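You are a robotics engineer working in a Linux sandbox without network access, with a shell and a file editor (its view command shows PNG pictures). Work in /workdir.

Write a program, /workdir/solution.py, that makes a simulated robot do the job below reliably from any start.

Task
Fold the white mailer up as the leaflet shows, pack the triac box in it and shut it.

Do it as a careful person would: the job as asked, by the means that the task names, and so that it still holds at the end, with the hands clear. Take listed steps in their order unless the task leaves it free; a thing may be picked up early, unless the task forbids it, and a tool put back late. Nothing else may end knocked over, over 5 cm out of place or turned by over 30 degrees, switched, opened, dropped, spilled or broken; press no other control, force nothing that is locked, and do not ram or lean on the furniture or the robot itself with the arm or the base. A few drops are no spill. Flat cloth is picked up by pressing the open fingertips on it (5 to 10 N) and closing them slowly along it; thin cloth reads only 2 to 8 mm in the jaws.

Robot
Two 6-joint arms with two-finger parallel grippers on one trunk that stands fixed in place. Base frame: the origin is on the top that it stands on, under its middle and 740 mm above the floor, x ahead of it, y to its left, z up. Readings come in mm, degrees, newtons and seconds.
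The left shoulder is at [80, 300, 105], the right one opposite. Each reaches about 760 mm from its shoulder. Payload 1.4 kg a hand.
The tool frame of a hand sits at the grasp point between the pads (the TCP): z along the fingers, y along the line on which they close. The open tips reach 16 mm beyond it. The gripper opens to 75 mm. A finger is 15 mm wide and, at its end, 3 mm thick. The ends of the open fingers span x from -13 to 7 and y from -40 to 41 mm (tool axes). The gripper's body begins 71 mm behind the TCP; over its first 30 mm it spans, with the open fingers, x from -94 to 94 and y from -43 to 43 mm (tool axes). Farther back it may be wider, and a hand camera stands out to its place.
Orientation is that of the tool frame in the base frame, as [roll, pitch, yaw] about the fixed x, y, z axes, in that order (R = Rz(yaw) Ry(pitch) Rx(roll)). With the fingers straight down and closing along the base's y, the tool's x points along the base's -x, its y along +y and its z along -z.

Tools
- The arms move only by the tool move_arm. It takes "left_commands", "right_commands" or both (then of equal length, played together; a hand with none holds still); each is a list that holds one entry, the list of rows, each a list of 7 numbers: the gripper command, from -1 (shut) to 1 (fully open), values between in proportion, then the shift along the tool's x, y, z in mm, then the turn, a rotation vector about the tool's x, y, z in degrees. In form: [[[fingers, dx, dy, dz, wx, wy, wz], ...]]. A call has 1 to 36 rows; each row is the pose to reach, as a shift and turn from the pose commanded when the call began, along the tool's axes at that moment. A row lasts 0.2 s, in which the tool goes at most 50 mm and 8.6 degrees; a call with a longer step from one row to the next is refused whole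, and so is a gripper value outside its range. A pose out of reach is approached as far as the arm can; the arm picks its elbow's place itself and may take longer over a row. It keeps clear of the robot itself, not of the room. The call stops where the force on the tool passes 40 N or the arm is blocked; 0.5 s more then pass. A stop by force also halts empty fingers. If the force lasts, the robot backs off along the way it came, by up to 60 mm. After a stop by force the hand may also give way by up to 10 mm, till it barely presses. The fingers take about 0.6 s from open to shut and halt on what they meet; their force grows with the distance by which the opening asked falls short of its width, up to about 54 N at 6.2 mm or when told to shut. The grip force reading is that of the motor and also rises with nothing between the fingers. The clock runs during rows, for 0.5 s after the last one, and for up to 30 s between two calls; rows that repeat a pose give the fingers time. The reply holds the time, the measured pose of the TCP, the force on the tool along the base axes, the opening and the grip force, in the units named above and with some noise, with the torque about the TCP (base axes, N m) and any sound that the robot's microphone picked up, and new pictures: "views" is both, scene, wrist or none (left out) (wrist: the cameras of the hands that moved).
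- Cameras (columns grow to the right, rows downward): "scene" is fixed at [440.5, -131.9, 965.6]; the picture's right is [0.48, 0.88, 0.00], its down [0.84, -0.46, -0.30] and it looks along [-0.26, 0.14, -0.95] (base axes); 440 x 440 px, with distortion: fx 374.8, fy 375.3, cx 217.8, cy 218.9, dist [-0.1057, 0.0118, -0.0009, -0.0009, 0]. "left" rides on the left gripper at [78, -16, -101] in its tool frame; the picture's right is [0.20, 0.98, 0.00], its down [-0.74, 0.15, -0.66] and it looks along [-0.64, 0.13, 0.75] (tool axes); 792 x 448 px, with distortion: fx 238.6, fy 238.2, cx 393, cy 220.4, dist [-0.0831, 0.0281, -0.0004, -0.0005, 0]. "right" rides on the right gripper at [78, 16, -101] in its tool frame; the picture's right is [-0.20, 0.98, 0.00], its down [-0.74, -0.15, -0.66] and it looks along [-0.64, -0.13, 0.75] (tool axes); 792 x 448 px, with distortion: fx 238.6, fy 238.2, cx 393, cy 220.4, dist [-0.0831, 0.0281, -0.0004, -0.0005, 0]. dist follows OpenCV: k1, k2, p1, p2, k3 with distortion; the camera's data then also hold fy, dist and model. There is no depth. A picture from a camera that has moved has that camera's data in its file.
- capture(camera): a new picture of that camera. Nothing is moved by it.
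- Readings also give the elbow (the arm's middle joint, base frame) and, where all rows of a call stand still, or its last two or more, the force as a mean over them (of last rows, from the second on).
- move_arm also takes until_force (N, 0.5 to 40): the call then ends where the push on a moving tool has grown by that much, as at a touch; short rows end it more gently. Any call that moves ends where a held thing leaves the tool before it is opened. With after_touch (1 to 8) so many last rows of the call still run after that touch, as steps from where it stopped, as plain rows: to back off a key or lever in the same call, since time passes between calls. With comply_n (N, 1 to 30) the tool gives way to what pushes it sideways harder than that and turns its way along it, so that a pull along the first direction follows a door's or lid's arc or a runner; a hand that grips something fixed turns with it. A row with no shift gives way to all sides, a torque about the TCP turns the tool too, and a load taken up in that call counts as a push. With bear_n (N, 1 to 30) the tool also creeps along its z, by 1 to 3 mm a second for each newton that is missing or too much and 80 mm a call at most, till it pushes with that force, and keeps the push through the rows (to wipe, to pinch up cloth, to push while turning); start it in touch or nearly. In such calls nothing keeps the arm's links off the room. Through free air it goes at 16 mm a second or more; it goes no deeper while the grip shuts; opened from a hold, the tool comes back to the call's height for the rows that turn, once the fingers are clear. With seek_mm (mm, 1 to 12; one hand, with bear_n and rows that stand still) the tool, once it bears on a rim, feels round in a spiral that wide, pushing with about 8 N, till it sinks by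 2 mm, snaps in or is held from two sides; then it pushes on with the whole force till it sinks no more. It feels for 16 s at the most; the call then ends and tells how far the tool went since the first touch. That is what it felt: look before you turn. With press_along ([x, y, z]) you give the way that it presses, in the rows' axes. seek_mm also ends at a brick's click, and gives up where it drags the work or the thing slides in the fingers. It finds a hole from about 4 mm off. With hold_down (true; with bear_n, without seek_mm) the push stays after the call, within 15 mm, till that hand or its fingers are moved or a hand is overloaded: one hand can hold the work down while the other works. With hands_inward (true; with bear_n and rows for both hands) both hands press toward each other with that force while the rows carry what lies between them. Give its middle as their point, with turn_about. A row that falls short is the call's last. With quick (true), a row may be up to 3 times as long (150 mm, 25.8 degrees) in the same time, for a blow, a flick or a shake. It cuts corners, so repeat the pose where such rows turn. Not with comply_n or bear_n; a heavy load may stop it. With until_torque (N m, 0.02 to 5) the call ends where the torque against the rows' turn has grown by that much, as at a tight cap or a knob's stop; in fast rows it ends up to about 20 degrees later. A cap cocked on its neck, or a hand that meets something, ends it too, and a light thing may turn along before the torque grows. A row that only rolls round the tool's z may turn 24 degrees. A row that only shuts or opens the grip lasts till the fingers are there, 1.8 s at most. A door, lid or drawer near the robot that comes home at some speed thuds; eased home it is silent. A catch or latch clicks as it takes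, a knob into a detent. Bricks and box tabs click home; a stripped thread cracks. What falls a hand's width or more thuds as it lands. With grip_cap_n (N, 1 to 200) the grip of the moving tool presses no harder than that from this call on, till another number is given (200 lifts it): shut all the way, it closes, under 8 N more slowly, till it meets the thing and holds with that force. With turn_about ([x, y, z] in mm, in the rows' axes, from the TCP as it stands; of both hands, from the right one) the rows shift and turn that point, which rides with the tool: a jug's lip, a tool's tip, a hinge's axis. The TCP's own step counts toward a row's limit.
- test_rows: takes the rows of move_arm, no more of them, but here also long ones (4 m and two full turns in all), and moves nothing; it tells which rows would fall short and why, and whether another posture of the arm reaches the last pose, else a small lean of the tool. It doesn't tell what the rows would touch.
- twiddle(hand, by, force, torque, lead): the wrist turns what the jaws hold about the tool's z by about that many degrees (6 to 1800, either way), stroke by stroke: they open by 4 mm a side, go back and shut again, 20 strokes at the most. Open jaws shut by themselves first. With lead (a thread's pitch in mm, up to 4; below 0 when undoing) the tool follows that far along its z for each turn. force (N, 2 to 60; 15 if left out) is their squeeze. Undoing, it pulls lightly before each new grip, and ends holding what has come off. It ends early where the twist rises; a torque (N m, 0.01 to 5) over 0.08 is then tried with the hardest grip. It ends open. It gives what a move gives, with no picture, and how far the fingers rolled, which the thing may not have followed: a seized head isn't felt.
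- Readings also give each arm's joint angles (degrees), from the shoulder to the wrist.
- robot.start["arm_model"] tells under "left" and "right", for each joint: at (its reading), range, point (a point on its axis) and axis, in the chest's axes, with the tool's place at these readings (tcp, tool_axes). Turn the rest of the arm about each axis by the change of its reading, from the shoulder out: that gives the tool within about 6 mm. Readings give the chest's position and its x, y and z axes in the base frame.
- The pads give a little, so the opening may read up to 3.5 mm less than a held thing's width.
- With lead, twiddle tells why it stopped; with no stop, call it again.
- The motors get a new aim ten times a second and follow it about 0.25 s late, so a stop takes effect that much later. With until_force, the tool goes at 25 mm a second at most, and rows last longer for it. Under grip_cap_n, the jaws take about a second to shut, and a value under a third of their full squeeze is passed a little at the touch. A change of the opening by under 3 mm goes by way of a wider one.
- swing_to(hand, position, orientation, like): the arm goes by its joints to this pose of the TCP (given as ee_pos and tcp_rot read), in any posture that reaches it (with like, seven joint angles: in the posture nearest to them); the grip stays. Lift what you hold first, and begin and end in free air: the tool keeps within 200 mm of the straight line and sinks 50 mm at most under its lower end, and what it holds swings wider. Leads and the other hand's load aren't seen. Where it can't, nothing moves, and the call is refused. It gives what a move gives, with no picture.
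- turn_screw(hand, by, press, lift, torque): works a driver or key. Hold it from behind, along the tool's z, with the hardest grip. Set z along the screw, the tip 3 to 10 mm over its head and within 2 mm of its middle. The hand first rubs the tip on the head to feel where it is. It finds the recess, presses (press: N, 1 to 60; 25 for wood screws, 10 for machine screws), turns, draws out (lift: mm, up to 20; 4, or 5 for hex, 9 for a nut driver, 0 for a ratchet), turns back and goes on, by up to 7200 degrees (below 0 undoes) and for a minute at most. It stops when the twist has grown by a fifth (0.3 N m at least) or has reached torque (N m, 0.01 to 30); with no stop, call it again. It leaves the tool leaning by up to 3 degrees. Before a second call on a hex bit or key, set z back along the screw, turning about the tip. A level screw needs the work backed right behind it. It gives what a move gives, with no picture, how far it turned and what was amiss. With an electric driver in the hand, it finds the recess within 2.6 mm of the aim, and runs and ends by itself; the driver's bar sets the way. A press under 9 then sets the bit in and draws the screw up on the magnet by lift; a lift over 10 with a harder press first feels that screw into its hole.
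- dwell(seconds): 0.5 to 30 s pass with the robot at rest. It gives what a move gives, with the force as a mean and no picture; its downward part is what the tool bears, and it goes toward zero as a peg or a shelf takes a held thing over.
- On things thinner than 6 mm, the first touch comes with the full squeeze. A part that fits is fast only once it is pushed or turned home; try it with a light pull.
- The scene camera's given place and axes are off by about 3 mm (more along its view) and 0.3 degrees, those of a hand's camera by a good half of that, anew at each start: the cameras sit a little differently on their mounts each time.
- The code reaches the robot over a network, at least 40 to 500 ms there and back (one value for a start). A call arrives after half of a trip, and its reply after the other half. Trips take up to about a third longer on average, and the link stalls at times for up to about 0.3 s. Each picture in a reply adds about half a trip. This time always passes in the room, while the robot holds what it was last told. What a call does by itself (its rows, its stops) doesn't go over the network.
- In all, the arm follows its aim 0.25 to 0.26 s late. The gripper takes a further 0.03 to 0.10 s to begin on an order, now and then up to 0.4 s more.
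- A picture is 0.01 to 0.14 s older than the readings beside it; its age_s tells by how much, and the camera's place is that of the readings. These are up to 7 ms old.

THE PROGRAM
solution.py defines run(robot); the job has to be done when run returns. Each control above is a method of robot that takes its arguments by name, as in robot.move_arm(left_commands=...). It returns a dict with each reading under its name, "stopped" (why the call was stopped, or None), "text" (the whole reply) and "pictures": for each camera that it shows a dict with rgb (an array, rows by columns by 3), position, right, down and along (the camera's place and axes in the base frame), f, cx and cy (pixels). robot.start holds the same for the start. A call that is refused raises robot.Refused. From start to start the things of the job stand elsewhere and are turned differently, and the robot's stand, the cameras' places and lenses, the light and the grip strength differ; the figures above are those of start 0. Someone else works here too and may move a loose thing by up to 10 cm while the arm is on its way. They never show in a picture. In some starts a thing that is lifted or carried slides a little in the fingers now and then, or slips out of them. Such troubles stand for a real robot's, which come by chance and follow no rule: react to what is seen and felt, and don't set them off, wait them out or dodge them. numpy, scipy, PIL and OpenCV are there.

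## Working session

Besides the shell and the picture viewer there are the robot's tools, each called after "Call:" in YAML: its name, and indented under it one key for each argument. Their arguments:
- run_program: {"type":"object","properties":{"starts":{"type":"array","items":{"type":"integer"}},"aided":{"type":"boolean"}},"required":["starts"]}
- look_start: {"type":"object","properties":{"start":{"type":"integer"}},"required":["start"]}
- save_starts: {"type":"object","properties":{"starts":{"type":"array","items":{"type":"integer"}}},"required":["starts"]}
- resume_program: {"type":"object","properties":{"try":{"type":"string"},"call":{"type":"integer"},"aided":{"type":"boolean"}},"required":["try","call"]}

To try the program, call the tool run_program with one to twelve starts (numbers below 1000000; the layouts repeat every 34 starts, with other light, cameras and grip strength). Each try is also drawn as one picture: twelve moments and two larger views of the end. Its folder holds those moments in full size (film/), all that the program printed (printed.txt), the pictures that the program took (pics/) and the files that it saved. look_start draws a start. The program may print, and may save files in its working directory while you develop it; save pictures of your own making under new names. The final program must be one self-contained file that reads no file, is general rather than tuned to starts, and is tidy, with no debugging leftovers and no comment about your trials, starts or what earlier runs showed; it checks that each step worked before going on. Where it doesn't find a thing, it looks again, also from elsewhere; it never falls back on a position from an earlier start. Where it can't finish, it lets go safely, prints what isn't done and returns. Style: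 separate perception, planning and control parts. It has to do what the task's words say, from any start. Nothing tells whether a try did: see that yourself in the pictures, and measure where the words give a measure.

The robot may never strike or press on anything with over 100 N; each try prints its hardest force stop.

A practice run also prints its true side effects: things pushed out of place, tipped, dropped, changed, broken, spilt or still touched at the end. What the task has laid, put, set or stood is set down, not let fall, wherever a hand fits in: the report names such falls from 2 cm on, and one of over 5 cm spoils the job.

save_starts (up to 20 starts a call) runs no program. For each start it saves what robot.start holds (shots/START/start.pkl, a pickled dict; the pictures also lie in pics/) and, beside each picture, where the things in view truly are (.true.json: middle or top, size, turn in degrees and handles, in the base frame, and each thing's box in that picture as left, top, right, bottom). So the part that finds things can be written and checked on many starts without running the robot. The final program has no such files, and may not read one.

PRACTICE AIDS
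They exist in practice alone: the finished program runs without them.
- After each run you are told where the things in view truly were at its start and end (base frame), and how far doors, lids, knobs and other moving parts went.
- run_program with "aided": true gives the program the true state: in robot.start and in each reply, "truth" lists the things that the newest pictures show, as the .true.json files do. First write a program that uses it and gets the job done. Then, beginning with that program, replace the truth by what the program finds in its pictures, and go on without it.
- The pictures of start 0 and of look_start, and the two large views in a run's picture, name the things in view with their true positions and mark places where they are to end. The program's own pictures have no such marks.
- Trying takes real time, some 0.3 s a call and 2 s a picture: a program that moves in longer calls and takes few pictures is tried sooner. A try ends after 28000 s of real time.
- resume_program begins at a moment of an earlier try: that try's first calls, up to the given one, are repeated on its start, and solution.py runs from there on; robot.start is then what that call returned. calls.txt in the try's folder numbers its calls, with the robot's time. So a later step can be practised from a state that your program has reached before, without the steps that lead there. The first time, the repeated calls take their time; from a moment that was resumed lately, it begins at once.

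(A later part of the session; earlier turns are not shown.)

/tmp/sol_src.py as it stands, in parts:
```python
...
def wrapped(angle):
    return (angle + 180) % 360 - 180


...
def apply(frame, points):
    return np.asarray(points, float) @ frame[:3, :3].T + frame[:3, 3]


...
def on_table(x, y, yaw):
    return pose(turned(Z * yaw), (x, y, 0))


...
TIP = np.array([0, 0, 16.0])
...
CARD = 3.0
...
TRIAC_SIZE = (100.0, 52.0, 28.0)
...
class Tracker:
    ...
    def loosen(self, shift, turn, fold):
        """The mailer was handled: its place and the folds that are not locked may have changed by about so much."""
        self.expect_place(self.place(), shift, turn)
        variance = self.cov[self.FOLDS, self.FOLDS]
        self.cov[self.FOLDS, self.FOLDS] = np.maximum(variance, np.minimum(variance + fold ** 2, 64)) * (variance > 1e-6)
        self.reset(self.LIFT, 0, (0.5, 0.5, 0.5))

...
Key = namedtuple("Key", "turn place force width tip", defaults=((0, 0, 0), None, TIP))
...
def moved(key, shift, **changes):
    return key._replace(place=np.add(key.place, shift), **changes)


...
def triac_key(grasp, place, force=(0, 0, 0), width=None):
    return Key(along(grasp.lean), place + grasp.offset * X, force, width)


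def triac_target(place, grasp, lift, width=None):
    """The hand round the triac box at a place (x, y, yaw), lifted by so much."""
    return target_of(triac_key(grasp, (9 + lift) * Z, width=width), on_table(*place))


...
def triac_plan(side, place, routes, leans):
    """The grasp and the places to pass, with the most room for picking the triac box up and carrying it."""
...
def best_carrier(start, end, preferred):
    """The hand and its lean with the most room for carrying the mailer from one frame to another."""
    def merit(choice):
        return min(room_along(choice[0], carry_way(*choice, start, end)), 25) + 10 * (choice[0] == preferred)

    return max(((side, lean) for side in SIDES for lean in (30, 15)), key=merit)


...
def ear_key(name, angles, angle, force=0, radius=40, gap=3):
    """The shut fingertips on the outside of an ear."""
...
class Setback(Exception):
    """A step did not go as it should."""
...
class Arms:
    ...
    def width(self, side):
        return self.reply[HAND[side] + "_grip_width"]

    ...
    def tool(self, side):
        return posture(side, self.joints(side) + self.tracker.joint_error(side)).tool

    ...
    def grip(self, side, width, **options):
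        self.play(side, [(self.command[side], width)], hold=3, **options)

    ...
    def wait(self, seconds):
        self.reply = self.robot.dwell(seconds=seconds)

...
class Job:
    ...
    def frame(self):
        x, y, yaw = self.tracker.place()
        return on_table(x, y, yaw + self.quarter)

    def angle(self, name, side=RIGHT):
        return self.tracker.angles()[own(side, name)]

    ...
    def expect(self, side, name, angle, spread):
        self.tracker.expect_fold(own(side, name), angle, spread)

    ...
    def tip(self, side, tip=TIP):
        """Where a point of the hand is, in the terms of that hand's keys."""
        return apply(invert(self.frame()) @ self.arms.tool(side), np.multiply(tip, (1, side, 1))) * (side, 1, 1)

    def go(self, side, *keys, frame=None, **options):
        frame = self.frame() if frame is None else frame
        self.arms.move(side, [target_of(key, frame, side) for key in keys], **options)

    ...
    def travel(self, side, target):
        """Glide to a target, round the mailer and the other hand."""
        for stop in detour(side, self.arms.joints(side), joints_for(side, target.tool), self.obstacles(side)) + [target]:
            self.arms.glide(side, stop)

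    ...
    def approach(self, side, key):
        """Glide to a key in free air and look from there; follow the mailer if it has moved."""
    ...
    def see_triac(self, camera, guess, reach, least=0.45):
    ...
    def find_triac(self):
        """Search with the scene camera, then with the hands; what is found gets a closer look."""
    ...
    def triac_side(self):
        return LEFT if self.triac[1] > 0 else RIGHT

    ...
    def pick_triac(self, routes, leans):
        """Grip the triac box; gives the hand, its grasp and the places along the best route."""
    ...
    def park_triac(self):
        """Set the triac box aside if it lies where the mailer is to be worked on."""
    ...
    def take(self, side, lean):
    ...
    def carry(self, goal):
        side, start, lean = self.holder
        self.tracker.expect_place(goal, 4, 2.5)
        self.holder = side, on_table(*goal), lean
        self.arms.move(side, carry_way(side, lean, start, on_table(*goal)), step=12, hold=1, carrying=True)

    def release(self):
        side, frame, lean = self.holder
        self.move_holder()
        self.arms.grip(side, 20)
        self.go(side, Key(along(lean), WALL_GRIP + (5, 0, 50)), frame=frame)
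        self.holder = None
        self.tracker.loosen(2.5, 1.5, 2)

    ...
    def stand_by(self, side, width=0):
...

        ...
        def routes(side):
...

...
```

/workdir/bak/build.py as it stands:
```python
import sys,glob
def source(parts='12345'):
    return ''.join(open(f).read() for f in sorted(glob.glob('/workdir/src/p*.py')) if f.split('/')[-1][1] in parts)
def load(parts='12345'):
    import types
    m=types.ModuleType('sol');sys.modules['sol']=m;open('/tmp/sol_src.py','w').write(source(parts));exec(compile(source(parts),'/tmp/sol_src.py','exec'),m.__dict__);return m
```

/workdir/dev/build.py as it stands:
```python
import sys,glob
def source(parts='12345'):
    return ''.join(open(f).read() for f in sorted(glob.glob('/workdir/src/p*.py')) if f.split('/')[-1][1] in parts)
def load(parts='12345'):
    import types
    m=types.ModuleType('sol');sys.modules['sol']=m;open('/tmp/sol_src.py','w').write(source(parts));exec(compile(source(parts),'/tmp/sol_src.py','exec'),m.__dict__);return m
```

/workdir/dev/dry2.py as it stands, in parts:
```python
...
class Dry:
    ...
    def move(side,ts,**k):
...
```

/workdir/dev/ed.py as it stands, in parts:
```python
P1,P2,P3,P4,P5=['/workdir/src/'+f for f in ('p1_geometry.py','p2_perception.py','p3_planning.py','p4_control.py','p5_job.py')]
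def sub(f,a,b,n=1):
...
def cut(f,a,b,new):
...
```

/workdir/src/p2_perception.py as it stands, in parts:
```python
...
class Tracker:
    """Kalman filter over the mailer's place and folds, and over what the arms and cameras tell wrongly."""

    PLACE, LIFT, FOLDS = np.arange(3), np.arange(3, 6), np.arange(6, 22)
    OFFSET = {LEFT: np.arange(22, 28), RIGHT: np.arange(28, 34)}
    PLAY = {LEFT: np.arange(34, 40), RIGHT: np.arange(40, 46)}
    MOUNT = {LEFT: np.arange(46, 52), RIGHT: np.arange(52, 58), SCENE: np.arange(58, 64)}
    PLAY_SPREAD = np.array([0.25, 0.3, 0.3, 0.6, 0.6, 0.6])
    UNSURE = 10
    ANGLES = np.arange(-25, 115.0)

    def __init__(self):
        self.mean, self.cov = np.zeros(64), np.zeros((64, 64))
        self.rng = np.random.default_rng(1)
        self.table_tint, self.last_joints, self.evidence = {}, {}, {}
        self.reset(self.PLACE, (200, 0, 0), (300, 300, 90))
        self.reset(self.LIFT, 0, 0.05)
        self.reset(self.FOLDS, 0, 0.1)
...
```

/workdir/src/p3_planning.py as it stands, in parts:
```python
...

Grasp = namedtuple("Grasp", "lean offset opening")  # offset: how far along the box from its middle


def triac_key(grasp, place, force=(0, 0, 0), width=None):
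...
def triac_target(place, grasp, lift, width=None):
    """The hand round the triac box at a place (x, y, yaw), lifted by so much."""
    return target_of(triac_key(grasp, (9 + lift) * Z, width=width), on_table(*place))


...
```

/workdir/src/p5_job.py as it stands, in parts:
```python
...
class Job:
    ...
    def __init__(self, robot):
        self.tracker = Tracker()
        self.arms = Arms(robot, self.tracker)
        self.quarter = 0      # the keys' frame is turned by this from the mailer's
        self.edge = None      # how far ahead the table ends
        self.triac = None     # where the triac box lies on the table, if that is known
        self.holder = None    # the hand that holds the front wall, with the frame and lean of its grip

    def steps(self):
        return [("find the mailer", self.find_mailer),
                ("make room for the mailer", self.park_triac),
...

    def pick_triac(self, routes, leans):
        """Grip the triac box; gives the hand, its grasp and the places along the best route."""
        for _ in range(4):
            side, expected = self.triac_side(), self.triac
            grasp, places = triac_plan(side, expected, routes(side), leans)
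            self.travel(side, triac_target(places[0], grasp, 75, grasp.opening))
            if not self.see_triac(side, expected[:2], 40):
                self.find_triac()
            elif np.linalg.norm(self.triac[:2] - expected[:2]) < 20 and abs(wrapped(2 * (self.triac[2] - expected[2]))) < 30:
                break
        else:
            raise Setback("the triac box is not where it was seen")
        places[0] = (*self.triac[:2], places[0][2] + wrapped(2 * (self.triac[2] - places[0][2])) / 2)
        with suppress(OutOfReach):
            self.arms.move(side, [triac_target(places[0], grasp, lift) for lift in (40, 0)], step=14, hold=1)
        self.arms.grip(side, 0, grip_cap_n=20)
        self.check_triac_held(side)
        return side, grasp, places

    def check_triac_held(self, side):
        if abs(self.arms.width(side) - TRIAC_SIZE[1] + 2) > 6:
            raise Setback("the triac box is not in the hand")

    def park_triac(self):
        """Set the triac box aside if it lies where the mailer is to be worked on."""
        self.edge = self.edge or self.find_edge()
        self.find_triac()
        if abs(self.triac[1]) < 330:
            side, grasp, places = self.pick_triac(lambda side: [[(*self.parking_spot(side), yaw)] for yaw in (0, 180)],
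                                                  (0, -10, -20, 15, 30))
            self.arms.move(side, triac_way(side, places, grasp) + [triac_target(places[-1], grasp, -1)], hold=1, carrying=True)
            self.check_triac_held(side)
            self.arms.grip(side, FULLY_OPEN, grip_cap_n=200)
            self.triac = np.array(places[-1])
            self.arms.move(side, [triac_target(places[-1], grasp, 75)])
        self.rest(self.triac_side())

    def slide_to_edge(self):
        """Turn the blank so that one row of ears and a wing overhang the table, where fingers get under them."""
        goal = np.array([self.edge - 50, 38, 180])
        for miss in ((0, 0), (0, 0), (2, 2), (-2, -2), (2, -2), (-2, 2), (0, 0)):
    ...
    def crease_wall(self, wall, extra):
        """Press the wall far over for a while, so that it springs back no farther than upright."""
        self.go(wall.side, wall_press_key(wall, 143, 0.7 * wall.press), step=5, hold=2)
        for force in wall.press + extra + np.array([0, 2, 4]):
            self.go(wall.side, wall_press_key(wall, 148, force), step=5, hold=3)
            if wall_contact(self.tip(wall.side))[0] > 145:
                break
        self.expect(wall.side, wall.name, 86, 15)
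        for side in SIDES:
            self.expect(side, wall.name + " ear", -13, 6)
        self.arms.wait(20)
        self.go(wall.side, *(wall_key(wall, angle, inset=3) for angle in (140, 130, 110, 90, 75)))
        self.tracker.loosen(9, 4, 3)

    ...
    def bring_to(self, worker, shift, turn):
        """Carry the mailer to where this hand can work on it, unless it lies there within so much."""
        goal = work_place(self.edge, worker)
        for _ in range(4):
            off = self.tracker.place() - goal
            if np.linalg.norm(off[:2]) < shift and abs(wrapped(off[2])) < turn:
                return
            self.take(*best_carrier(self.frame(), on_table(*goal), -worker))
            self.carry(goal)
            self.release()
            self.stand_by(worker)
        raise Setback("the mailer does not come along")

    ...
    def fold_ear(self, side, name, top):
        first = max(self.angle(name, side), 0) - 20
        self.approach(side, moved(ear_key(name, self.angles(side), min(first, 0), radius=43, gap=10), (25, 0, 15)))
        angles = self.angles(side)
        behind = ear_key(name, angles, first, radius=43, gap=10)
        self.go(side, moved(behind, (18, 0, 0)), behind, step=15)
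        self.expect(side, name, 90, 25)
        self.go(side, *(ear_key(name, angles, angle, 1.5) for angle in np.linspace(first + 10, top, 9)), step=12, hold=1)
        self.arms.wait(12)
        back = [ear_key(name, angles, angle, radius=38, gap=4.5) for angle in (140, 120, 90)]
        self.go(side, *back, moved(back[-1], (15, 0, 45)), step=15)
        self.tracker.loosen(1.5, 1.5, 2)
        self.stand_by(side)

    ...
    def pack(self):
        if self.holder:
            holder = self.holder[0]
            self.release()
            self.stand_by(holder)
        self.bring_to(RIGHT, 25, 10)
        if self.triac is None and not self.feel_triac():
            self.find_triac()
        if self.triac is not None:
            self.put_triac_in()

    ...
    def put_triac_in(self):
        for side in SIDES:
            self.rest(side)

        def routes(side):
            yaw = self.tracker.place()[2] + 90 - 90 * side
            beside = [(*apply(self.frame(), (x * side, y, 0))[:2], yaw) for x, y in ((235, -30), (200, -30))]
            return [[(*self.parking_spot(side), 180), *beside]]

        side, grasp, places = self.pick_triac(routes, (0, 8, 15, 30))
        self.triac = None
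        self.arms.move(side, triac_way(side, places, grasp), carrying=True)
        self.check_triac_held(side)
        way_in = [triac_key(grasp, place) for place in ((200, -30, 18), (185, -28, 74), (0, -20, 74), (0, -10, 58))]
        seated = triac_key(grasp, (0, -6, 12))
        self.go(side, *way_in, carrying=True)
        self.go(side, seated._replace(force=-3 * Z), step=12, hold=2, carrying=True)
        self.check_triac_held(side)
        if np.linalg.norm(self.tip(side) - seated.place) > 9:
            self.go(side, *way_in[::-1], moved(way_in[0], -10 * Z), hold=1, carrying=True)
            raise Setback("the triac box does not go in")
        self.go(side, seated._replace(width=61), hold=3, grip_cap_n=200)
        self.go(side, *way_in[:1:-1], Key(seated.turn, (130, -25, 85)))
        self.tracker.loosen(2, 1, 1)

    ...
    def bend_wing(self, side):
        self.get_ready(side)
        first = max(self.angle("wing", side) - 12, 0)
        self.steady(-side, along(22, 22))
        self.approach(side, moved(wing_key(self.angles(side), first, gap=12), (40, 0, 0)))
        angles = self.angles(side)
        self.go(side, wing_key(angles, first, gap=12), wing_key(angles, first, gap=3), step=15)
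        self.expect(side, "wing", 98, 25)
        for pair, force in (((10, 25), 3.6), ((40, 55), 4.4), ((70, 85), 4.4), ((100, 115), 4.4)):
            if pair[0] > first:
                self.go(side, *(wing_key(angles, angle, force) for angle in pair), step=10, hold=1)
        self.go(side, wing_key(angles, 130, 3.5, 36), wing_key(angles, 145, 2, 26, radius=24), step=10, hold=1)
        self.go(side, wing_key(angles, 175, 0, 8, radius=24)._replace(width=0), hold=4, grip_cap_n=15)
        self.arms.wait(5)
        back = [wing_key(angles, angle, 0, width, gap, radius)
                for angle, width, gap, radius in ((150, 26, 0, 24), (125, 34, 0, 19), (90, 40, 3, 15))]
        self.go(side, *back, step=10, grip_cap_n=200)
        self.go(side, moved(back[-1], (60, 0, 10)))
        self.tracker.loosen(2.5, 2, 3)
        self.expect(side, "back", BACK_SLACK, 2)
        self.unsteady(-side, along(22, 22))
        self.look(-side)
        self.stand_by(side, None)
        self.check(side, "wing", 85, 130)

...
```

```bash
cd /workdir && grep -n "BASE_ZONE\|BASE_PLATE\|^POST\|TRIAC_SIZE =\|EAR_HINGE =" src/p1_geometry.py; cat dev/ed.py; cat dev/harness.py; python - <<'E'
import json,glob
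for s in (0,11,25,10,31,30,32):
    f=glob.glob(f'/workdir/shots/{s}/pics/*scene.true.json') or glob.glob(f'/workdir/shots/{s}/**/*.true.json',recursive=True)
    d=json.load(open(f[0]))
    for t in (d if isinstance(d,list) else d.get('things',[])):
        if 'triac' in str(t.get('name','')): print(s,{k:v for k,v in t.items() if k!='box'})
E
```

```text
117:POST = (((0, 0, 0), (0, 0, 35), 52), ((0, 0, 35), (0, 0, 75), 38), ((0, 0, 75), (-170, 0, 700), 22))
118:BASE_PLATE = block((25, 95), (200, 400), (0, 12))
119:BASE_ZONE = ((15, 190, 0), (100, 410, 55))  # the robot keeps its hand out of this space round the arm's foot
209:TRIAC_SIZE = (100.0, 52.0, 28.0)
P1,P2,P3,P4,P5=['/workdir/src/'+f for f in ('p1_geometry.py','p2_perception.py','p3_planning.py','p4_control.py','p5_job.py')]
def sub(f,a,b,n=1):
    s=open(f).read(); assert s.count(a)>=1,(f,a); assert n==0 or s.count(a)==n,(f,a,s.count(a)); open(f,'w').write(s.replace(a,b))
def cut(f,a,b,new):
    s=open(f).read();assert s.count(a)==1,(a,s.count(a));i=s.index(a);j=s.index(b,i) if b else len(s);open(f,'w').write(s[:i]+new+s[j:])
"""Dev only: logs, records and checkpoints round the solution's classes."""
import sys,os,glob,pickle,time,inspect,traceback
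import numpy as np
NAME={'floor':'M','front':'F','back':'B','lid':'L','flap':'T'}
for s in ('left','right'):
    for n,k in (('front ear','fe'),('back ear','be'),('outer wall','o'),('wall top','t'),('inner wall','i'),('wing','w')): NAME[s+' '+n]=s[0]+k
TRUE={'front':'front wall','back':'back wall','flap':'tuck flap','left wing':'left lid wing','right wing':'right lid wing'}
def truth_of(r,old=None):
    T={t['name']:t for t in r.get('truth',[])};out=dict(old or {});out['fresh']=set()
    for n in NAME:
        t=T.get('white mailer '+TRUE.get(n,n))
        if t: out[n]=t['now'];out['fresh'].add(n)
    m=T.get('white mailer')
    if m:
        A=[(0,0)];B=[m['centre'][:2]] if m['size'][2]<5 else [];A=A[:len(B)]
        for k,p in (('front wall',(0,-51.5)),('back wall',(0,51.5)),('left outer wall',(-88.1,0)),('right outer wall',(88.1,0))):
            if 'white mailer '+k in T: A.append(p);B.append(T['white mailer '+k]['pivot'][:2])
        if not A: A=[(0,0)];B=[m['centre'][:2]]
        A=np.array(A,float);B=np.array(B,float);a=A-A.mean(0);b=B-B.mean(0);y0=np.radians(m['yaw'])
        y=np.arctan2((a[:,0]*b[:,1]-a[:,1]*b[:,0]).sum()+1e4*np.sin(y0),(a*b).sum()+1e4*np.cos(y0));c,s=np.cos(y),np.sin(y)
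        out['place']=np.r_[B.mean(0)-np.array([[c,-s],[s,c]])@A.mean(0),np.degrees(y)];out['tilt']=m['tilt'];out['fresh'].add('place')
    if 'triac box' in T: out['triac']=T['triac box'];out['fresh'].add('triac')
    return out
def signature(r): return [r['clock'],*r['left_ee_pos'],*r['right_ee_pos']]
def ints(v): return ','.join(str(int(round(x))) for x in v)
def install(S,robot,resume=None,stop=None,verbose=range(20),quiet=()):
    out=open('out.txt','w',buffering=1);st=dict(n=0,truth={},ops=[],step='',seen={},depth=0,pics=0)
    def say(*a): print(*a,file=out)
    S.print=say
    class R:
        Refused=robot.Refused;start=robot.start
        def __getattr__(s,k):
            def f(**kw):
                r=getattr(robot,k)(**kw);st['n']+=1;st['truth']=truth_of(r,st['truth']);st['sig']=signature(r) if 'left_ee_pos' in r else st.get('sig')
                open('replies.txt','a').write('#%d %s %s %s\n'%(st['n'],st['step'],k,r.get('text','')))
                for l in r.get('text','').split('\n'):
                    if 'out of reach' in l or l.startswith('heard') or l.startswith('stopped') or 'leant' in l: say('  !#%d'%st['n'],l.replace('approached as far as the arm can','')[:150])
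                return r
            return f
    job=S.Job(R());first=0;st['truth']=truth_of(robot.start)
    if not resume and robot.start['clock']>1:
        best=None
        for f in glob.glob('/workdir/runs/*/ck??.pkl'):
            d=pickle.load(open(f,'rb'))
            if 'sig' in d:
                e=np.abs(np.subtract(d['sig'],signature(robot.start))).sum()
                if best is None or e<best[0]: best=e,f
        say('resumed',best[1].split('/')[-2],round(best[0],1));resume=best[1]
    if resume:
        f=resume if isinstance(resume,str) else glob.glob('/workdir/runs/%03d_*%s'%(resume[0],resume[2] if len(resume)>2 else ''))[0]+'/ck%02d.pkl'%resume[1]
        d=pickle.load(open(f,'rb'));first=int(f[-6:-4])
        job.tracker.__dict__.update(d['tracker']);job.arms.__dict__.update(d['arms']);job.__dict__.update(d['job']);st['n']=d['n'];st['truth']=truth_of(robot.start,d['truth'])
    tr=job.tracker;ops=st['ops'];ops.append(('state',pickle.dumps({k:v for k,v in tr.__dict__.items() if k!='fit'})))
    def changes():
        t=st['truth'];s=''
        for n,k in NAME.items():
            if n in t and abs(t[n]-st['seen'].get(n,0))>1.5: s+=' %s%d'%(k,round(t[n]));st['seen'][n]=t[n]
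        if 'place' in t and (abs(t['place']-st['seen'].get('place',0)).max()>2.5 or t['tilt']>3): s+=' @%s t%d'%(ints(t['place']),t['tilt']);st['seen']['place']=t['place']
        return s
    def wrap_op(name):
        f=getattr(S.Tracker,name)
        def g(self,*a,**k):
            def rel():
                v=a[0];return S.apply(S.invert(self.mailer())@S.posture(v.camera,v.joints+self.joint_error(v.camera)).tool,S.TIP) if name=='update' and v.camera else 0
            st['depth']+=1;r0=name=='update' and rel()
            try: r=f(self,*a,**k)
            finally: st['depth']-=1
            if st['depth']: return r
            if name=='view':
                ops.append((name,(a[0],{k:v for k,v in a[1].items() if k!='rgb'},*a[2:]),st['n'],dict(st['truth']),st['step']))
                import cv2;os.makedirs('views',exist_ok=True);cv2.imwrite('views/%03d.png'%st['n'],a[1]['rgb'][:,:,::-1])
            elif name=='update':
                ops.append((name,k.get('search',False),r));t=st['truth'];fit=getattr(self,"fit",(0,0,0));self.fit=(0,0,0)
                s=' #%d %s%s %s %d/%d/%d'%(st['n'],'SRL'[a[0].camera],'?' if k.get('search') else '','ok' if r else 'NO',fit[0],100*fit[1],100*fit[2])
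                if a[0].camera and r: s+=' d%d'%np.linalg.norm(rel()-r0)
                if 'place' in t['fresh']: e=self.place()-t['place'];e[2]=S.wrapped(e[2]);s+=' e'+ints(e)
                elif 'place' not in t:
                    s+=' @'+ints(self.place())
                    for n,v in self.angles().items():
                        if abs(v-st['seen'].get(n,0))>3: s+=' %s%d'%(NAME[n],round(v));st['seen'][n]=v
                s+=''.join(' %s%+d'%(NAME[n],round(v-t[n]))+'?'*int(self.spreads()[n]>10) for n,v in self.angles().items() if n in t['fresh'] and abs(v-t[n])>5)
                if not (quiet and st['step'] in quiet) or not r: say(s,'|'+changes())
            else: ops.append((name,a,k))
            return r
        setattr(tr,name,g.__get__(tr))
    for n in ('expect_fold','expect_place','loosen','follow_arm','view','update'): wrap_op(n)
    move=job.arms.move
    def logged(side,targets,**k):
        try: move(side,targets,**k)
        finally:
            if st['step'] in verbose and targets:
                t=targets[-1];m=np.array([side,1,1]);Fi=S.invert(job.frame());p=S.apply(Fi@job.arms.tool(side),t.tip);r=job.arms.reply
                who=[f.function for f in inspect.stack()[1:4] if f.function not in ('go','<lambda>')][0]
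                say('   %s#%d %s %s e%s F%s w%d'%(who[:9],st['n'],'.RL'[side],ints(p*m),ints((p-S.apply(Fi@t.tool,t.tip))*m),ints(m*(Fi[:3,:3]@r[S.HAND[side]+'_force'])),job.arms.width(side))+changes())
    job.arms.move=logged
    see=job.see_triac
    def see_logged(cam,guess,reach,*a):
        ops.append(('triac',guess,reach));r=see(cam,guess,reach,*a);t=st['truth'].get('triac')
        say(' #%d triac'%st['n'],'SRL'[cam],r and ints(job.triac),t and ints([*t['centre'],t['yaw']]));return r
    job.see_triac=see_logged
    fe=job.find_edge
    def fe_logged():
        e=fe();say(' edge',e);return e
    job.find_edge=fe_logged
    steps=job.steps();attempt=job.attempt
    def att(name,step):
        i=[n for n,_ in steps].index(name)
        if i<first: return True
        st['step']=i
        pickle.dump(dict(sig=st.get('sig') or signature(robot.start),n=st['n'],truth=st['truth'],tracker={k:v for k,v in tr.__dict__.items() if not callable(v) and k!='fit'},arms={k:v for k,v in job.arms.__dict__.items() if k in('command','opening','adrift')},
                         job={k:v for k,v in job.__dict__.items() if k not in('tracker','arms','st') and not callable(v)}),open('ck%02d.pkl'%i,'wb'))
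        pickle.dump(ops,open('ops.pkl','wb'))
        if stop is not None and i>stop: return False
        say('%d %s #%d %s'%(i,name,st['n'],time.strftime('%H:%M')),changes())
        return attempt(name,step)
    job.attempt=att;job.log=say;job.st=st
    return job
def run(S,robot,tries=None,**k):
    job=install(S,robot,**k)
    if tries: job.TRIES=tries
    try: job.run()
    except Exception: job.log(traceback.format_exc()[-900:])
    finally:
        pickle.dump(job.st['ops'],open('ops.pkl','wb'));t=job.st['truth'];job.log('end #%d'%job.st['n'],time.strftime('%H:%M'),'err',*[ints(10*job.tracker.mean[job.tracker.OFFSET[s]]) for s in (-1,1)])
0 {'name': 'triac box', 'centre': [95.0, 148.0, 14.0], 'size': [100.0, 52.0, 28.0], 'yaw': -159.0, 'tilt': 0, 'foot_top_z': [0.0, 28.0]}
11 {'name': 'triac box', 'centre': [71.0, 448.0, 14.0], 'size': [100.0, 52.0, 28.0], 'yaw': 177.0, 'tilt': 0, 'foot_top_z': [0.0, 28.0]}
25 {'name': 'triac box', 'centre': [67.0, 138.0, 14.0], 'size': [100.0, 52.0, 28.0], 'yaw': -176.0, 'tilt': 0, 'foot_top_z': [0.0, 28.0]}
10 {'name': 'triac box', 'centre': [151.0, 426.0, 14.0], 'size': [100.0, 52.0, 28.0], 'yaw': -93.0, 'tilt': 0, 'foot_top_z': [0.0, 28.0]}
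31 {'name': 'triac box', 'centre': [190.0, -247.0, 14.0], 'size': [100.0, 52.0, 28.0], 'yaw': 129.0, 'tilt': 0, 'foot_top_z': [0.0, 28.0]}
30 {'name': 'triac box', 'centre': [189.0, 181.0, 14.0], 'size': [100.0, 52.0, 28.0], 'yaw': 1.0, 'tilt': 0, 'foot_top_z': [0.0, 28.0]}
32 {'name': 'triac box', 'centre': [188.0, 196.0, 14.0], 'size': [100.0, 52.0, 28.0], 'yaw': 81.0, 'tilt': 0, 'foot_top_z': [0.0, 28.0]}
```

```bash
cd /workdir && cat dev/dry2.py; ./o 55 start45 1 | cut -c1-220 | head -60
```

```text
import time,sys,os,json,pickle,inspect,re; sys.path.insert(0,'/workdir/dev')
import build; S=build.load(); from sol import *
import geo,harness,base
EDGE={n:345 for n in range(34)}
EDGE.update({n:295 for n in (4,9,11,12,18,21,25,26,28,30)});EDGE.update({n:390 for n in (3,5,13,22)})
WALL=[480,780,686,444,426,440,702,490,680,645,680,720,426,434,490,490,580,484,424,500,580,540,434,440,790,447,435,476,740,582,430,600,490,520]
class Dry:
    class Refused(Exception): pass
    def __init__(s,n):
        s.start=pickle.load(open(f'/workdir/shots/{n}/start.pkl','rb'));T={}
        for c in ('scene','left','right'): T.update({t['name']:t for t in json.load(open(f'/workdir/shots/{n}/pics/000_{c}.true.json'))['things']})
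        s.truth=T;s.T={h:base.read(s.start,h) for h in HAND.values()};s.w={h:75 for h in s.T};s.n=0;s.rows=0
    def rep(s):
        r=dict(s.start);s.n+=1;r['text']='' if s.mute else 'heard: click'
        for h in s.T: r[h+'_ee_pos']=s.T[h][:3,3];r[h+'_tcp_rot']=Rotation.from_matrix(s.T[h][:3,:3]).as_euler('xyz',degrees=True);r[h+'_grip_width']=max(s.w[h],50 if s.cap==20 and s.job.angle('outer wall',1 if h=='right' else -1)%80<11 and s.step in(1,9) else 9 if s.mute and s.cap<21 else 2)
        return r
    cap=200;mute=False
    def move_arm(s,**k):
        s.cap=k.get('grip_cap_n',s.cap)
        for h in s.T:
            if h+'_commands' in k:
                rows=np.array(k[h+'_commands'][0]);T0=s.T[h];prev=np.eye(4);s.rows+=len(rows)
                for i,r in enumerate(rows):
                    D=pose(turned(r[4:]),r[1:4]);assert np.linalg.norm(D[:3,3]-prev[:3,3])<50 and np.linalg.norm(turn_between(prev,D))<8.6;prev=D
                    s.T[h]=T0@D;s.w[h]=(r[0]+1)*37.5
                    if i%2==0 or i==len(rows)-1: s.check(h)
        return s.rep()
    def dwell(s,seconds): return s.rep()
    def check(s,h):
        st=[];f=sys._getframe(2)
        while f: st.append(f.f_code.co_name);f=f.f_back
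        who=[f for f in st if f not in ('send','play','move','go','glide','grip','<lambda>','approach','travel','rest')][0];side=1 if h=='right' else -1
        if 'glide' in st: who='~'+who
        T=s.true[h]=s.T[h] if 'glide' in st or not s.force else s.goal
        tr=s.job.tracker;out=[]
        q=joints_for(side,s.T[h]);mm=np.minimum(q-JOINT_LOW,JOINT_HIGH-q)
        if mm.min()<5: out.append(('J%d'%(mm.argmin()+1),mm.min()))
        arm=posture(side,joints_for(side,T));C=apply(T,cloud(side,round(s.w[h]/10)*10));tip=apply(invert(T),C)[:,2]>-8
        y=max(C[:,1].max(),arm.points[3:5,1].max()+40,arm.points[2,1]+np.interp(joints_for(side,s.T[h])[2],(121,149),(55,45)),motor(arm)[:,1].max())
        if y>s.wall: out.append(('wall',s.wall-y))
        x=min((C[:,0]+.25*C[:,2]).min(),arm.points[2,0]+60)
        if x<-75: out.append(('leaflet',x+75))
        on=C[(C[:,0]<s.edge+5)&~tip]
        if len(on) and on[:,2].min()<8: out.append(('table',on[:,2].min()))
        for tag,TT,To in (('',T,s.true),('c',s.T[h],s.T))[:1+s.force]:
            cam=apply(TT,[85,16*side,-110.]);d=np.linalg.norm(cam-[70,-300*side,np.clip(cam[2],0,130)])
            if d<100: out.append((tag+'cam',d))
            CC=apply(TT,cloud(side,round(s.w[h]/10)*10));d=geo.POSTT.query(CC,distance_upper_bound=25)[0].min()
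            if d<(12 if tag else 20): out.append((tag+'post',d))
            o=HAND[-side];d=tree(-side,round(s.w[o]/10)*10).query(apply(invert(To[o]),CC),distance_upper_bound=25)[0].min()
            if d<20: out.append((tag+'hands',d))
            A,B=posture(side,joints_for(side,TT)),posture(-side,joints_for(-side,To[o]));MA,MB=motor(A),motor(B)
            d=min(tree(-side,round(s.w[o]/10)*10).query(apply(invert(To[o]),MA),distance_upper_bound=35)[0].min(),cKDTree(MB).query(np.r_[CC,MA],distance_upper_bound=35)[0].min())
            if d<25: out.append((tag+'motor',d))
            d=geo.POSTT.query(MA,distance_upper_bound=25)[0].min()
            if d<20: out.append((tag+'mpost',d))
            if MA[:,2].min()<20: out.append(('mtable',MA[:,2].min()))
        if 'glide' in st or who in FREE and not s.force:
            PP=panel_poses(tr.angles());M=tr.mailer();L=apply(invert(M),np.r_[C,motor(arm)]);L=L[(abs(L[:,0])<200)&(abs(L[:,1])<250)&(L[:,2]<210)]
            for n in NAMES if len(L) else ():
                d=geo.panel_dist(harness.NAME[n].replace('M','base'),PP[n],L)
                if d<(7 if 'glide' in st else 3): out.append((harness.NAME[n],d))
        if s.job.triac is not None and s.step<9 and who not in('pick_triac','park_triac'):
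            d=np.linalg.norm(np.maximum(abs(apply(invert(on_table(*s.job.triac)),C))-[50,26,28],0),axis=1).min()
            if d<8: out.append(('triac',d))
        for k,v in out:
            k=(s.step,who,h[0]+'.'+k)
            if k not in s.found or v<s.found[k][0]: s.found[k]=(v,'%s %d'%(k[2],v)+('@'+harness.ints(s.job.tip(side,TIP,T)) if WHERE else ''))
from functools import lru_cache
from scipy.spatial import cKDTree
WHERE=os.environ.get('W')
@lru_cache(None)
def cloud(side,w): return np.concatenate([geo.surf(V,6 if n=='tip' else 12) for n,V in geo.hand_parts(HAND[side],w)[0]])
@lru_cache(None)
def tree(side,w): return cKDTree(cloud(side,w))
MOT=geo.surf(geo.cyl([0,0,0],[0,0,100],31),10)
def motor(a):
    z=unit(a.motor-a.points[4]);return MOT@np.array([a.axes[3],np.cross(z,a.axes[3]),z])+a.points[4]
FREE=('raise_front_wall','let_go','put_triac_in')
def dry(n,steps=range(14),edge=None):
    rb=Dry(n);job=rb.job=Job(rb);tr=job.tracker;rb.found={};rb.true=dict(rb.T);rb.force=False;m=rb.truth['white mailer'];b=rb.truth.get('triac box')
    rb.wall=WALL[n]-10;rb.edge=edge or EDGE[n]
    job.locate=lambda:None;tr.mean[:3]=[*m['centre'][:2],m['yaw']];S.sag=lambda side,q:0*q
    job.look=lambda *a,**k:True;ex=tr.expect_fold;tr.expect_fold=lambda n,a,s:ex(n,{86:88,80:88}.get(a,a),min(s,1))
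    def fe():
        list(job.tour(LEFT,table_spots((280,400),(-120,220)),1))
        job.rest(LEFT);return edge or EDGE[n]
    job.find_edge=fe
    def see(*a):
        if job.triac is None: job.triac=np.array([*b['centre'][:2],b['yaw']],float)
        return True
    job.see_triac=see;job.tip=lambda side,tip=TIP,T=None:apply(invert(job.frame())@(rb.goal if T is None else T),np.multiply(tip,(1,side,1)))*(side,1,1)
    dt=S.detour0=getattr(S,'detour0',S.detour);rb.cpu=0
    def dlog(side,a,b,o):
        t=time.time();r=dt(side,a,b,o)
        dt_=time.time()-t;rb.cpu+=dt_;q=[a]+[joints_for(side,x.tool) for x in r]+[b];k=max(glide_risk(side,u,v,o) for u,v in zip(q,q[1:]))
        if k>0.01 or dt_>3: rb.found[(rb.step,"RISK",rb.n)]=(0,'%s%.0f %.0fs '%('.RL'[side],k,dt_)+harness.ints(job.tip(side,TIP,posture(side,a).tool))+'>'+harness.ints(job.tip(side,TIP,posture(side,b).tool)))
        if r and 0: rb.found[(rb.step,"via",rb.n)]=(0,"%d %.1fs"%(len(r),time.time()-t))
        return r
    S.detour=dlog
    mv=job.arms.move;last={-1:False,1:False}
    def move(side,ts,**k):
        for t in ts:
            rb.force=bool(np.any(t.force)) or last[side];last[side]=bool(np.any(t.force));rb.goal=t.tool;mv(side,[t],**k)
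        rb.force=False
    job.arms.move=move
    for i,(name,f) in enumerate(job.steps()):
        if i>max(steps): break
        rb.step=i
        if i not in steps: rb.check=lambda h:None
        elif 'check' in rb.__dict__: del rb.check;rb.true=dict(rb.T)
        rb.mute=bool(os.environ.get('SCEN')) and i in (6,8)
        if rb.mute:
            job.hold_for(i-7);job.expect_side(i-7,(51,55,65),(1,1,1));job.expect_side=lambda s,a,b:Job.expect_side(job,s,LOCKED_SIDE if a[0]==70 else a,b)
        try: f()
        except Setback as e: rb.found[(i,'SETBACK','')]=(0,str(e));break
    print(n,'calls',rb.n,'rows',rb.rows,'cpu',int(rb.cpu),'; '.join('%d %s %s'%(k[0],k[1][:10],v[1]) for k,v in rb.found.items()),flush=True)
if __name__=='__main__':
    for n in eval(sys.argv[1]): dry(n,eval(sys.argv[2]) if len(sys.argv)>2 else range(14),int(os.environ.get('EDGE',0)))
14:02
== 055_start45
0#0  @182,118,106 t0
1#19 
 #21 L ok 111/95/0 d2 e10,-4,-1
 #23 triac S 81,446,176 71,448,14,177
 #25 triac L 86,457,170 71,448,14,177
 edge 299.0
2#26  @242,48,-178 t0
3#35  L1 lw2 B93 lbe-27 rbe-27
4#76  F87 lfe-11 rfe-11
5#109  F89 lfe91 lbe90 @256,-47,-88 t0 B93
6#156  B91 @255,-47,-89 t6 ro1 F89 lo89 !#182 heard: click lt79 li101
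7#191  @246,39,-88 t0 rfe92 rbe92
8#238  @243,44,-87 t2 rbe91 ro90 rfe90 !#267 heard: click rt80 ri100
9#276  !#289 left out of reach, :
Setback at 'pack the triac box': the triac box is not in the hand
 B89 L-2
10#338  B83 L0 lw101
11#366  li99 B82 L-1 rw101
12#391  @249,43,-85 t0 L-5 T61
13#412  B92 L91 T88
The mailer is folded, packed and shut.
end #448 13:55 err 21,0,-8,-42,-15,-20 -17,4,-4,10,10,-75
```

```bash
cd /workdir && python - <<'E'
import sys; sys.path.insert(0,'dev')
from ed import *
sub(P2,"ANGLES = np.arange(-25, 115.0)","ANGLES = np.arange(-55, 115.0)")
sub(P5,'self.expect(side, wall.name + " ear", -13, 6)','self.expect(side, wall.name + " ear", -18, 12)')
cut(P5,'''        first = max(self.angle(name, side), 0) - 20
''','''        self.arms.wait(12)''','''        first = self.angle(name, side) - 25 if self.angle(name, side) > 30 else -50

        def beside():
            return ear_key(name, self.angles(side), min(first, 0), radius=65, gap=10)

        self.approach(side, moved(beside(), 15 * Z))
        angles = self.angles(side)
        self.go(side, beside(), ear_key(name, angles, first, radius=43, gap=10), step=15)
        self.expect(side, name, 85, 33)
        self.go(side, *(ear_key(name, angles, angle, 1.5 * (angle > -20)) for angle in np.linspace(first + 10, top, 11)),
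                step=12, hold=1)
''')
sub(P5,'''        self.holder = None
        self.tracker.loosen(2.5, 1.5, 2)
''','''        self.holder = None
        self.tracker.loosen(2.5, 1.5, 2)
        self.stand_by(side)
''')
sub(P5,'''            self.release()
            self.stand_by(worker)
        if not self.holder:''','''            self.release()
        if not self.holder:''')
sub(P5,'''            holder = self.holder[0]
            self.release()
            self.stand_by(holder)
''','''            self.release()
''')
sub(P5,'''            self.take(*best_carrier(self.frame(), on_table(*goal), -worker))
            self.carry(goal)
            self.release()
            self.stand_by(worker)
''','''            carrier, lean = best_carrier(self.frame(), on_table(*goal), -worker)
            self.take(carrier, lean)
            self.carry(goal)
            self.release()
            if carrier != worker:
                self.stand_by(worker)
''')
cut(P5,'''        way_in = [triac_key(grasp, place)''','''        self.tracker.loosen(2, 1, 1)''','''        way_in = [triac_key(grasp, place) for place in ((200, -30, 18), (185, -28, 84), (0, -20, 84), (0, -8, 58))]
        seated = triac_key(grasp, (0, -3, 12))
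        self.go(side, *way_in, carrying=True)
        self.go(side, seated._replace(force=-3 * Z), step=12, hold=2, carrying=True)
        self.check_triac_held(side)
        off = self.tip(side) - seated.place
        if np.linalg.norm(off[:2]) > 12 or off[2] > 18:
            for key in (*way_in[::-1], moved(way_in[0], -10 * Z)):
                self.go(side, key, hold=2, carrying=True)
            raise Setback("the triac box does not go in")
        self.go(side, seated._replace(width=61), hold=3, grip_cap_n=200)
        self.go(side, *way_in[:1:-1], Key(seated.turn, (130, -25, 90)))
''')
sub(P5,'''        self.arms.wait(5)
        back = [wing_key''','''        self.arms.wait(5)
        if self.arms.width(side) > CARD:
            self.expect(side, "wing", 101, 1.5)
        back = [wing_key''')
cut(P5,'''    def pick_triac(self, routes, leans):''','''    def park_triac(self):''','''    def pick_triac(self, routes, leans):
        """Grip the triac box; gives the hand, its grasp and the places along the best route."""
        for _ in range(6):
            side, expected = self.triac_side(), self.triac
            grasp, places = triac_plan(side, expected, routes(side), leans)
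            self.travel(side, triac_target(places[0], grasp, 75, grasp.opening))
            if not self.see_triac(side, expected[:2], 40):
                self.find_triac()
            elif np.linalg.norm(self.triac[:2] - expected[:2]) < 20 and abs(wrapped(2 * (self.triac[2] - expected[2]))) < 30:
                places[0] = (*self.triac[:2], places[0][2] + wrapped(2 * (self.triac[2] - places[0][2])) / 2)
                if self.grip_triac(side, grasp, places[0]):
                    return side, grasp, places
        raise Setback("the triac box could not be gripped")

    def grip_triac(self, side, grasp, place):
        """Go down round the triac box and shut the jaws; tells whether it is in the hand."""
        try:
            self.arms.move(side, [triac_target(place, grasp, lift) for lift in (40, 0)], step=14, hold=1)
        except OutOfReach:
            if apply(self.arms.tool(side), TIP)[2] > TRIAC_SIZE[2] - 10:
                self.draw_triac_out(side, grasp, place)
                return False
        self.arms.grip(side, 0, grip_cap_n=20)
        if self.holds_triac(side):
            return True
        self.arms.grip(side, grasp.opening, grip_cap_n=200)
        self.arms.move(side, [triac_target(place, grasp, 75)])
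        return False

    def draw_triac_out(self, side, grasp, place):
        """Slide the triac box forward, away from the arm's foot, with the fingertips pressed on its top."""
        goal, top = np.add(place, (90, 0, 0)), TRIAC_SIZE[2] - GRIP_HEIGHT
        self.arms.move(side, [triac_target(place, grasp, 75), triac_target(place, grasp, 70, 0)], hold=2)
        self.arms.move(side, [triac_target(place, grasp, top + 8)], hold=1)
        self.arms.move(side, [triac_target(spot, grasp, top)._replace(force=-5 * Z) for spot in (place, goal)], step=8, hold=1)
        self.arms.move(side, [triac_target(goal, grasp, lift) for lift in (top + 5, 75)])
        self.triac = goal - (15, 0, 0)

    def holds_triac(self, side):
        return abs(self.arms.width(side) - TRIAC_SIZE[1] + 2) < 6

    def check_triac_held(self, side):
        if not self.holds_triac(side):
            raise Setback("the triac box is not in the hand")

''')
sub(P3,'''Grasp = namedtuple("Grasp", "lean offset opening")  # offset: how far along the box from its middle
''','''Grasp = namedtuple("Grasp", "lean offset opening")  # offset: how far along the box from its middle
GRIP_HEIGHT = 9  # of the fingertips over the box's bottom
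''')
sub(P3,"(9 + lift) * Z","(GRIP_HEIGHT + lift) * Z")
sub('dev/dry2.py',"else 9 if s.mute and s.cap<21 else 2)","else 9 if s.mute and s.cap<21 else 4 if s.cap==15 else 2)")
sub('dev/dry2.py',"not in('pick_triac','park_triac')","not in('pick_triac','park_triac','grip_triac')")
E
export OMP_NUM_THREADS=1; (W=1 python dev/dry2.py "[18]" "range(3,12)" & W=1 python dev/dry2.py "[5]" "range(3,12)"; wait)
```

```text
18 calls 589 rows 5358 cpu 24 4 push_wall_ l.cmotor 7@24,70,29; 4 push_wall_ l.hands 13@24,70,29; 4 crease_wal l.hands 11@20,70,25; 4 crease_wal l.cmotor 10@22,70,28; 6 roll_side_ l.motor 15@82,-7,21; 6 roll_side_ l.cmotor 24@82,-7,21; 7 ~fold_ear r.cam 98@118,-109,37; 7 fold_ear r.cam 98@118,-109,29; 8 roll_side_ r.motor 18@82,-7,21; 8 roll_side_ r.cmotor 18@80,-7,24; 9 ~pick_tria l.wall 0@320,-25,84; 9 grip_triac l.wall 0@320,-25,49; 9 grip_triac l.cam 82@320,-25,9; 9 put_triac_ l.cam 83@320,-25,18
5 calls 588 rows 5202 cpu 25 4 push_wall_ l.cmotor 2@24,70,29; 4 push_wall_ l.hands 13@24,70,29; 4 crease_wal l.hands 11@20,70,25; 4 crease_wal l.cmotor 9@26,70,27; 6 roll_side_ l.motor 15@82,-7,21; 6 roll_side_ l.cmotor 24@82,-7,21; 7 ~fold_ear r.cam 98@118,-109,37; 7 fold_ear r.cam 98@118,-109,29; 8 roll_side_ r.motor 18@82,-7,21; 8 roll_side_ r.cmotor 18@80,-7,24; 9 grip_triac l.cam 82@320,-25,9; 9 put_triac_ l.cam 83@320,-25,18
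```

```bash
cd /workdir && ./mk tries=3 && cp -r src bak/src_056
```

```text
(no output)
```

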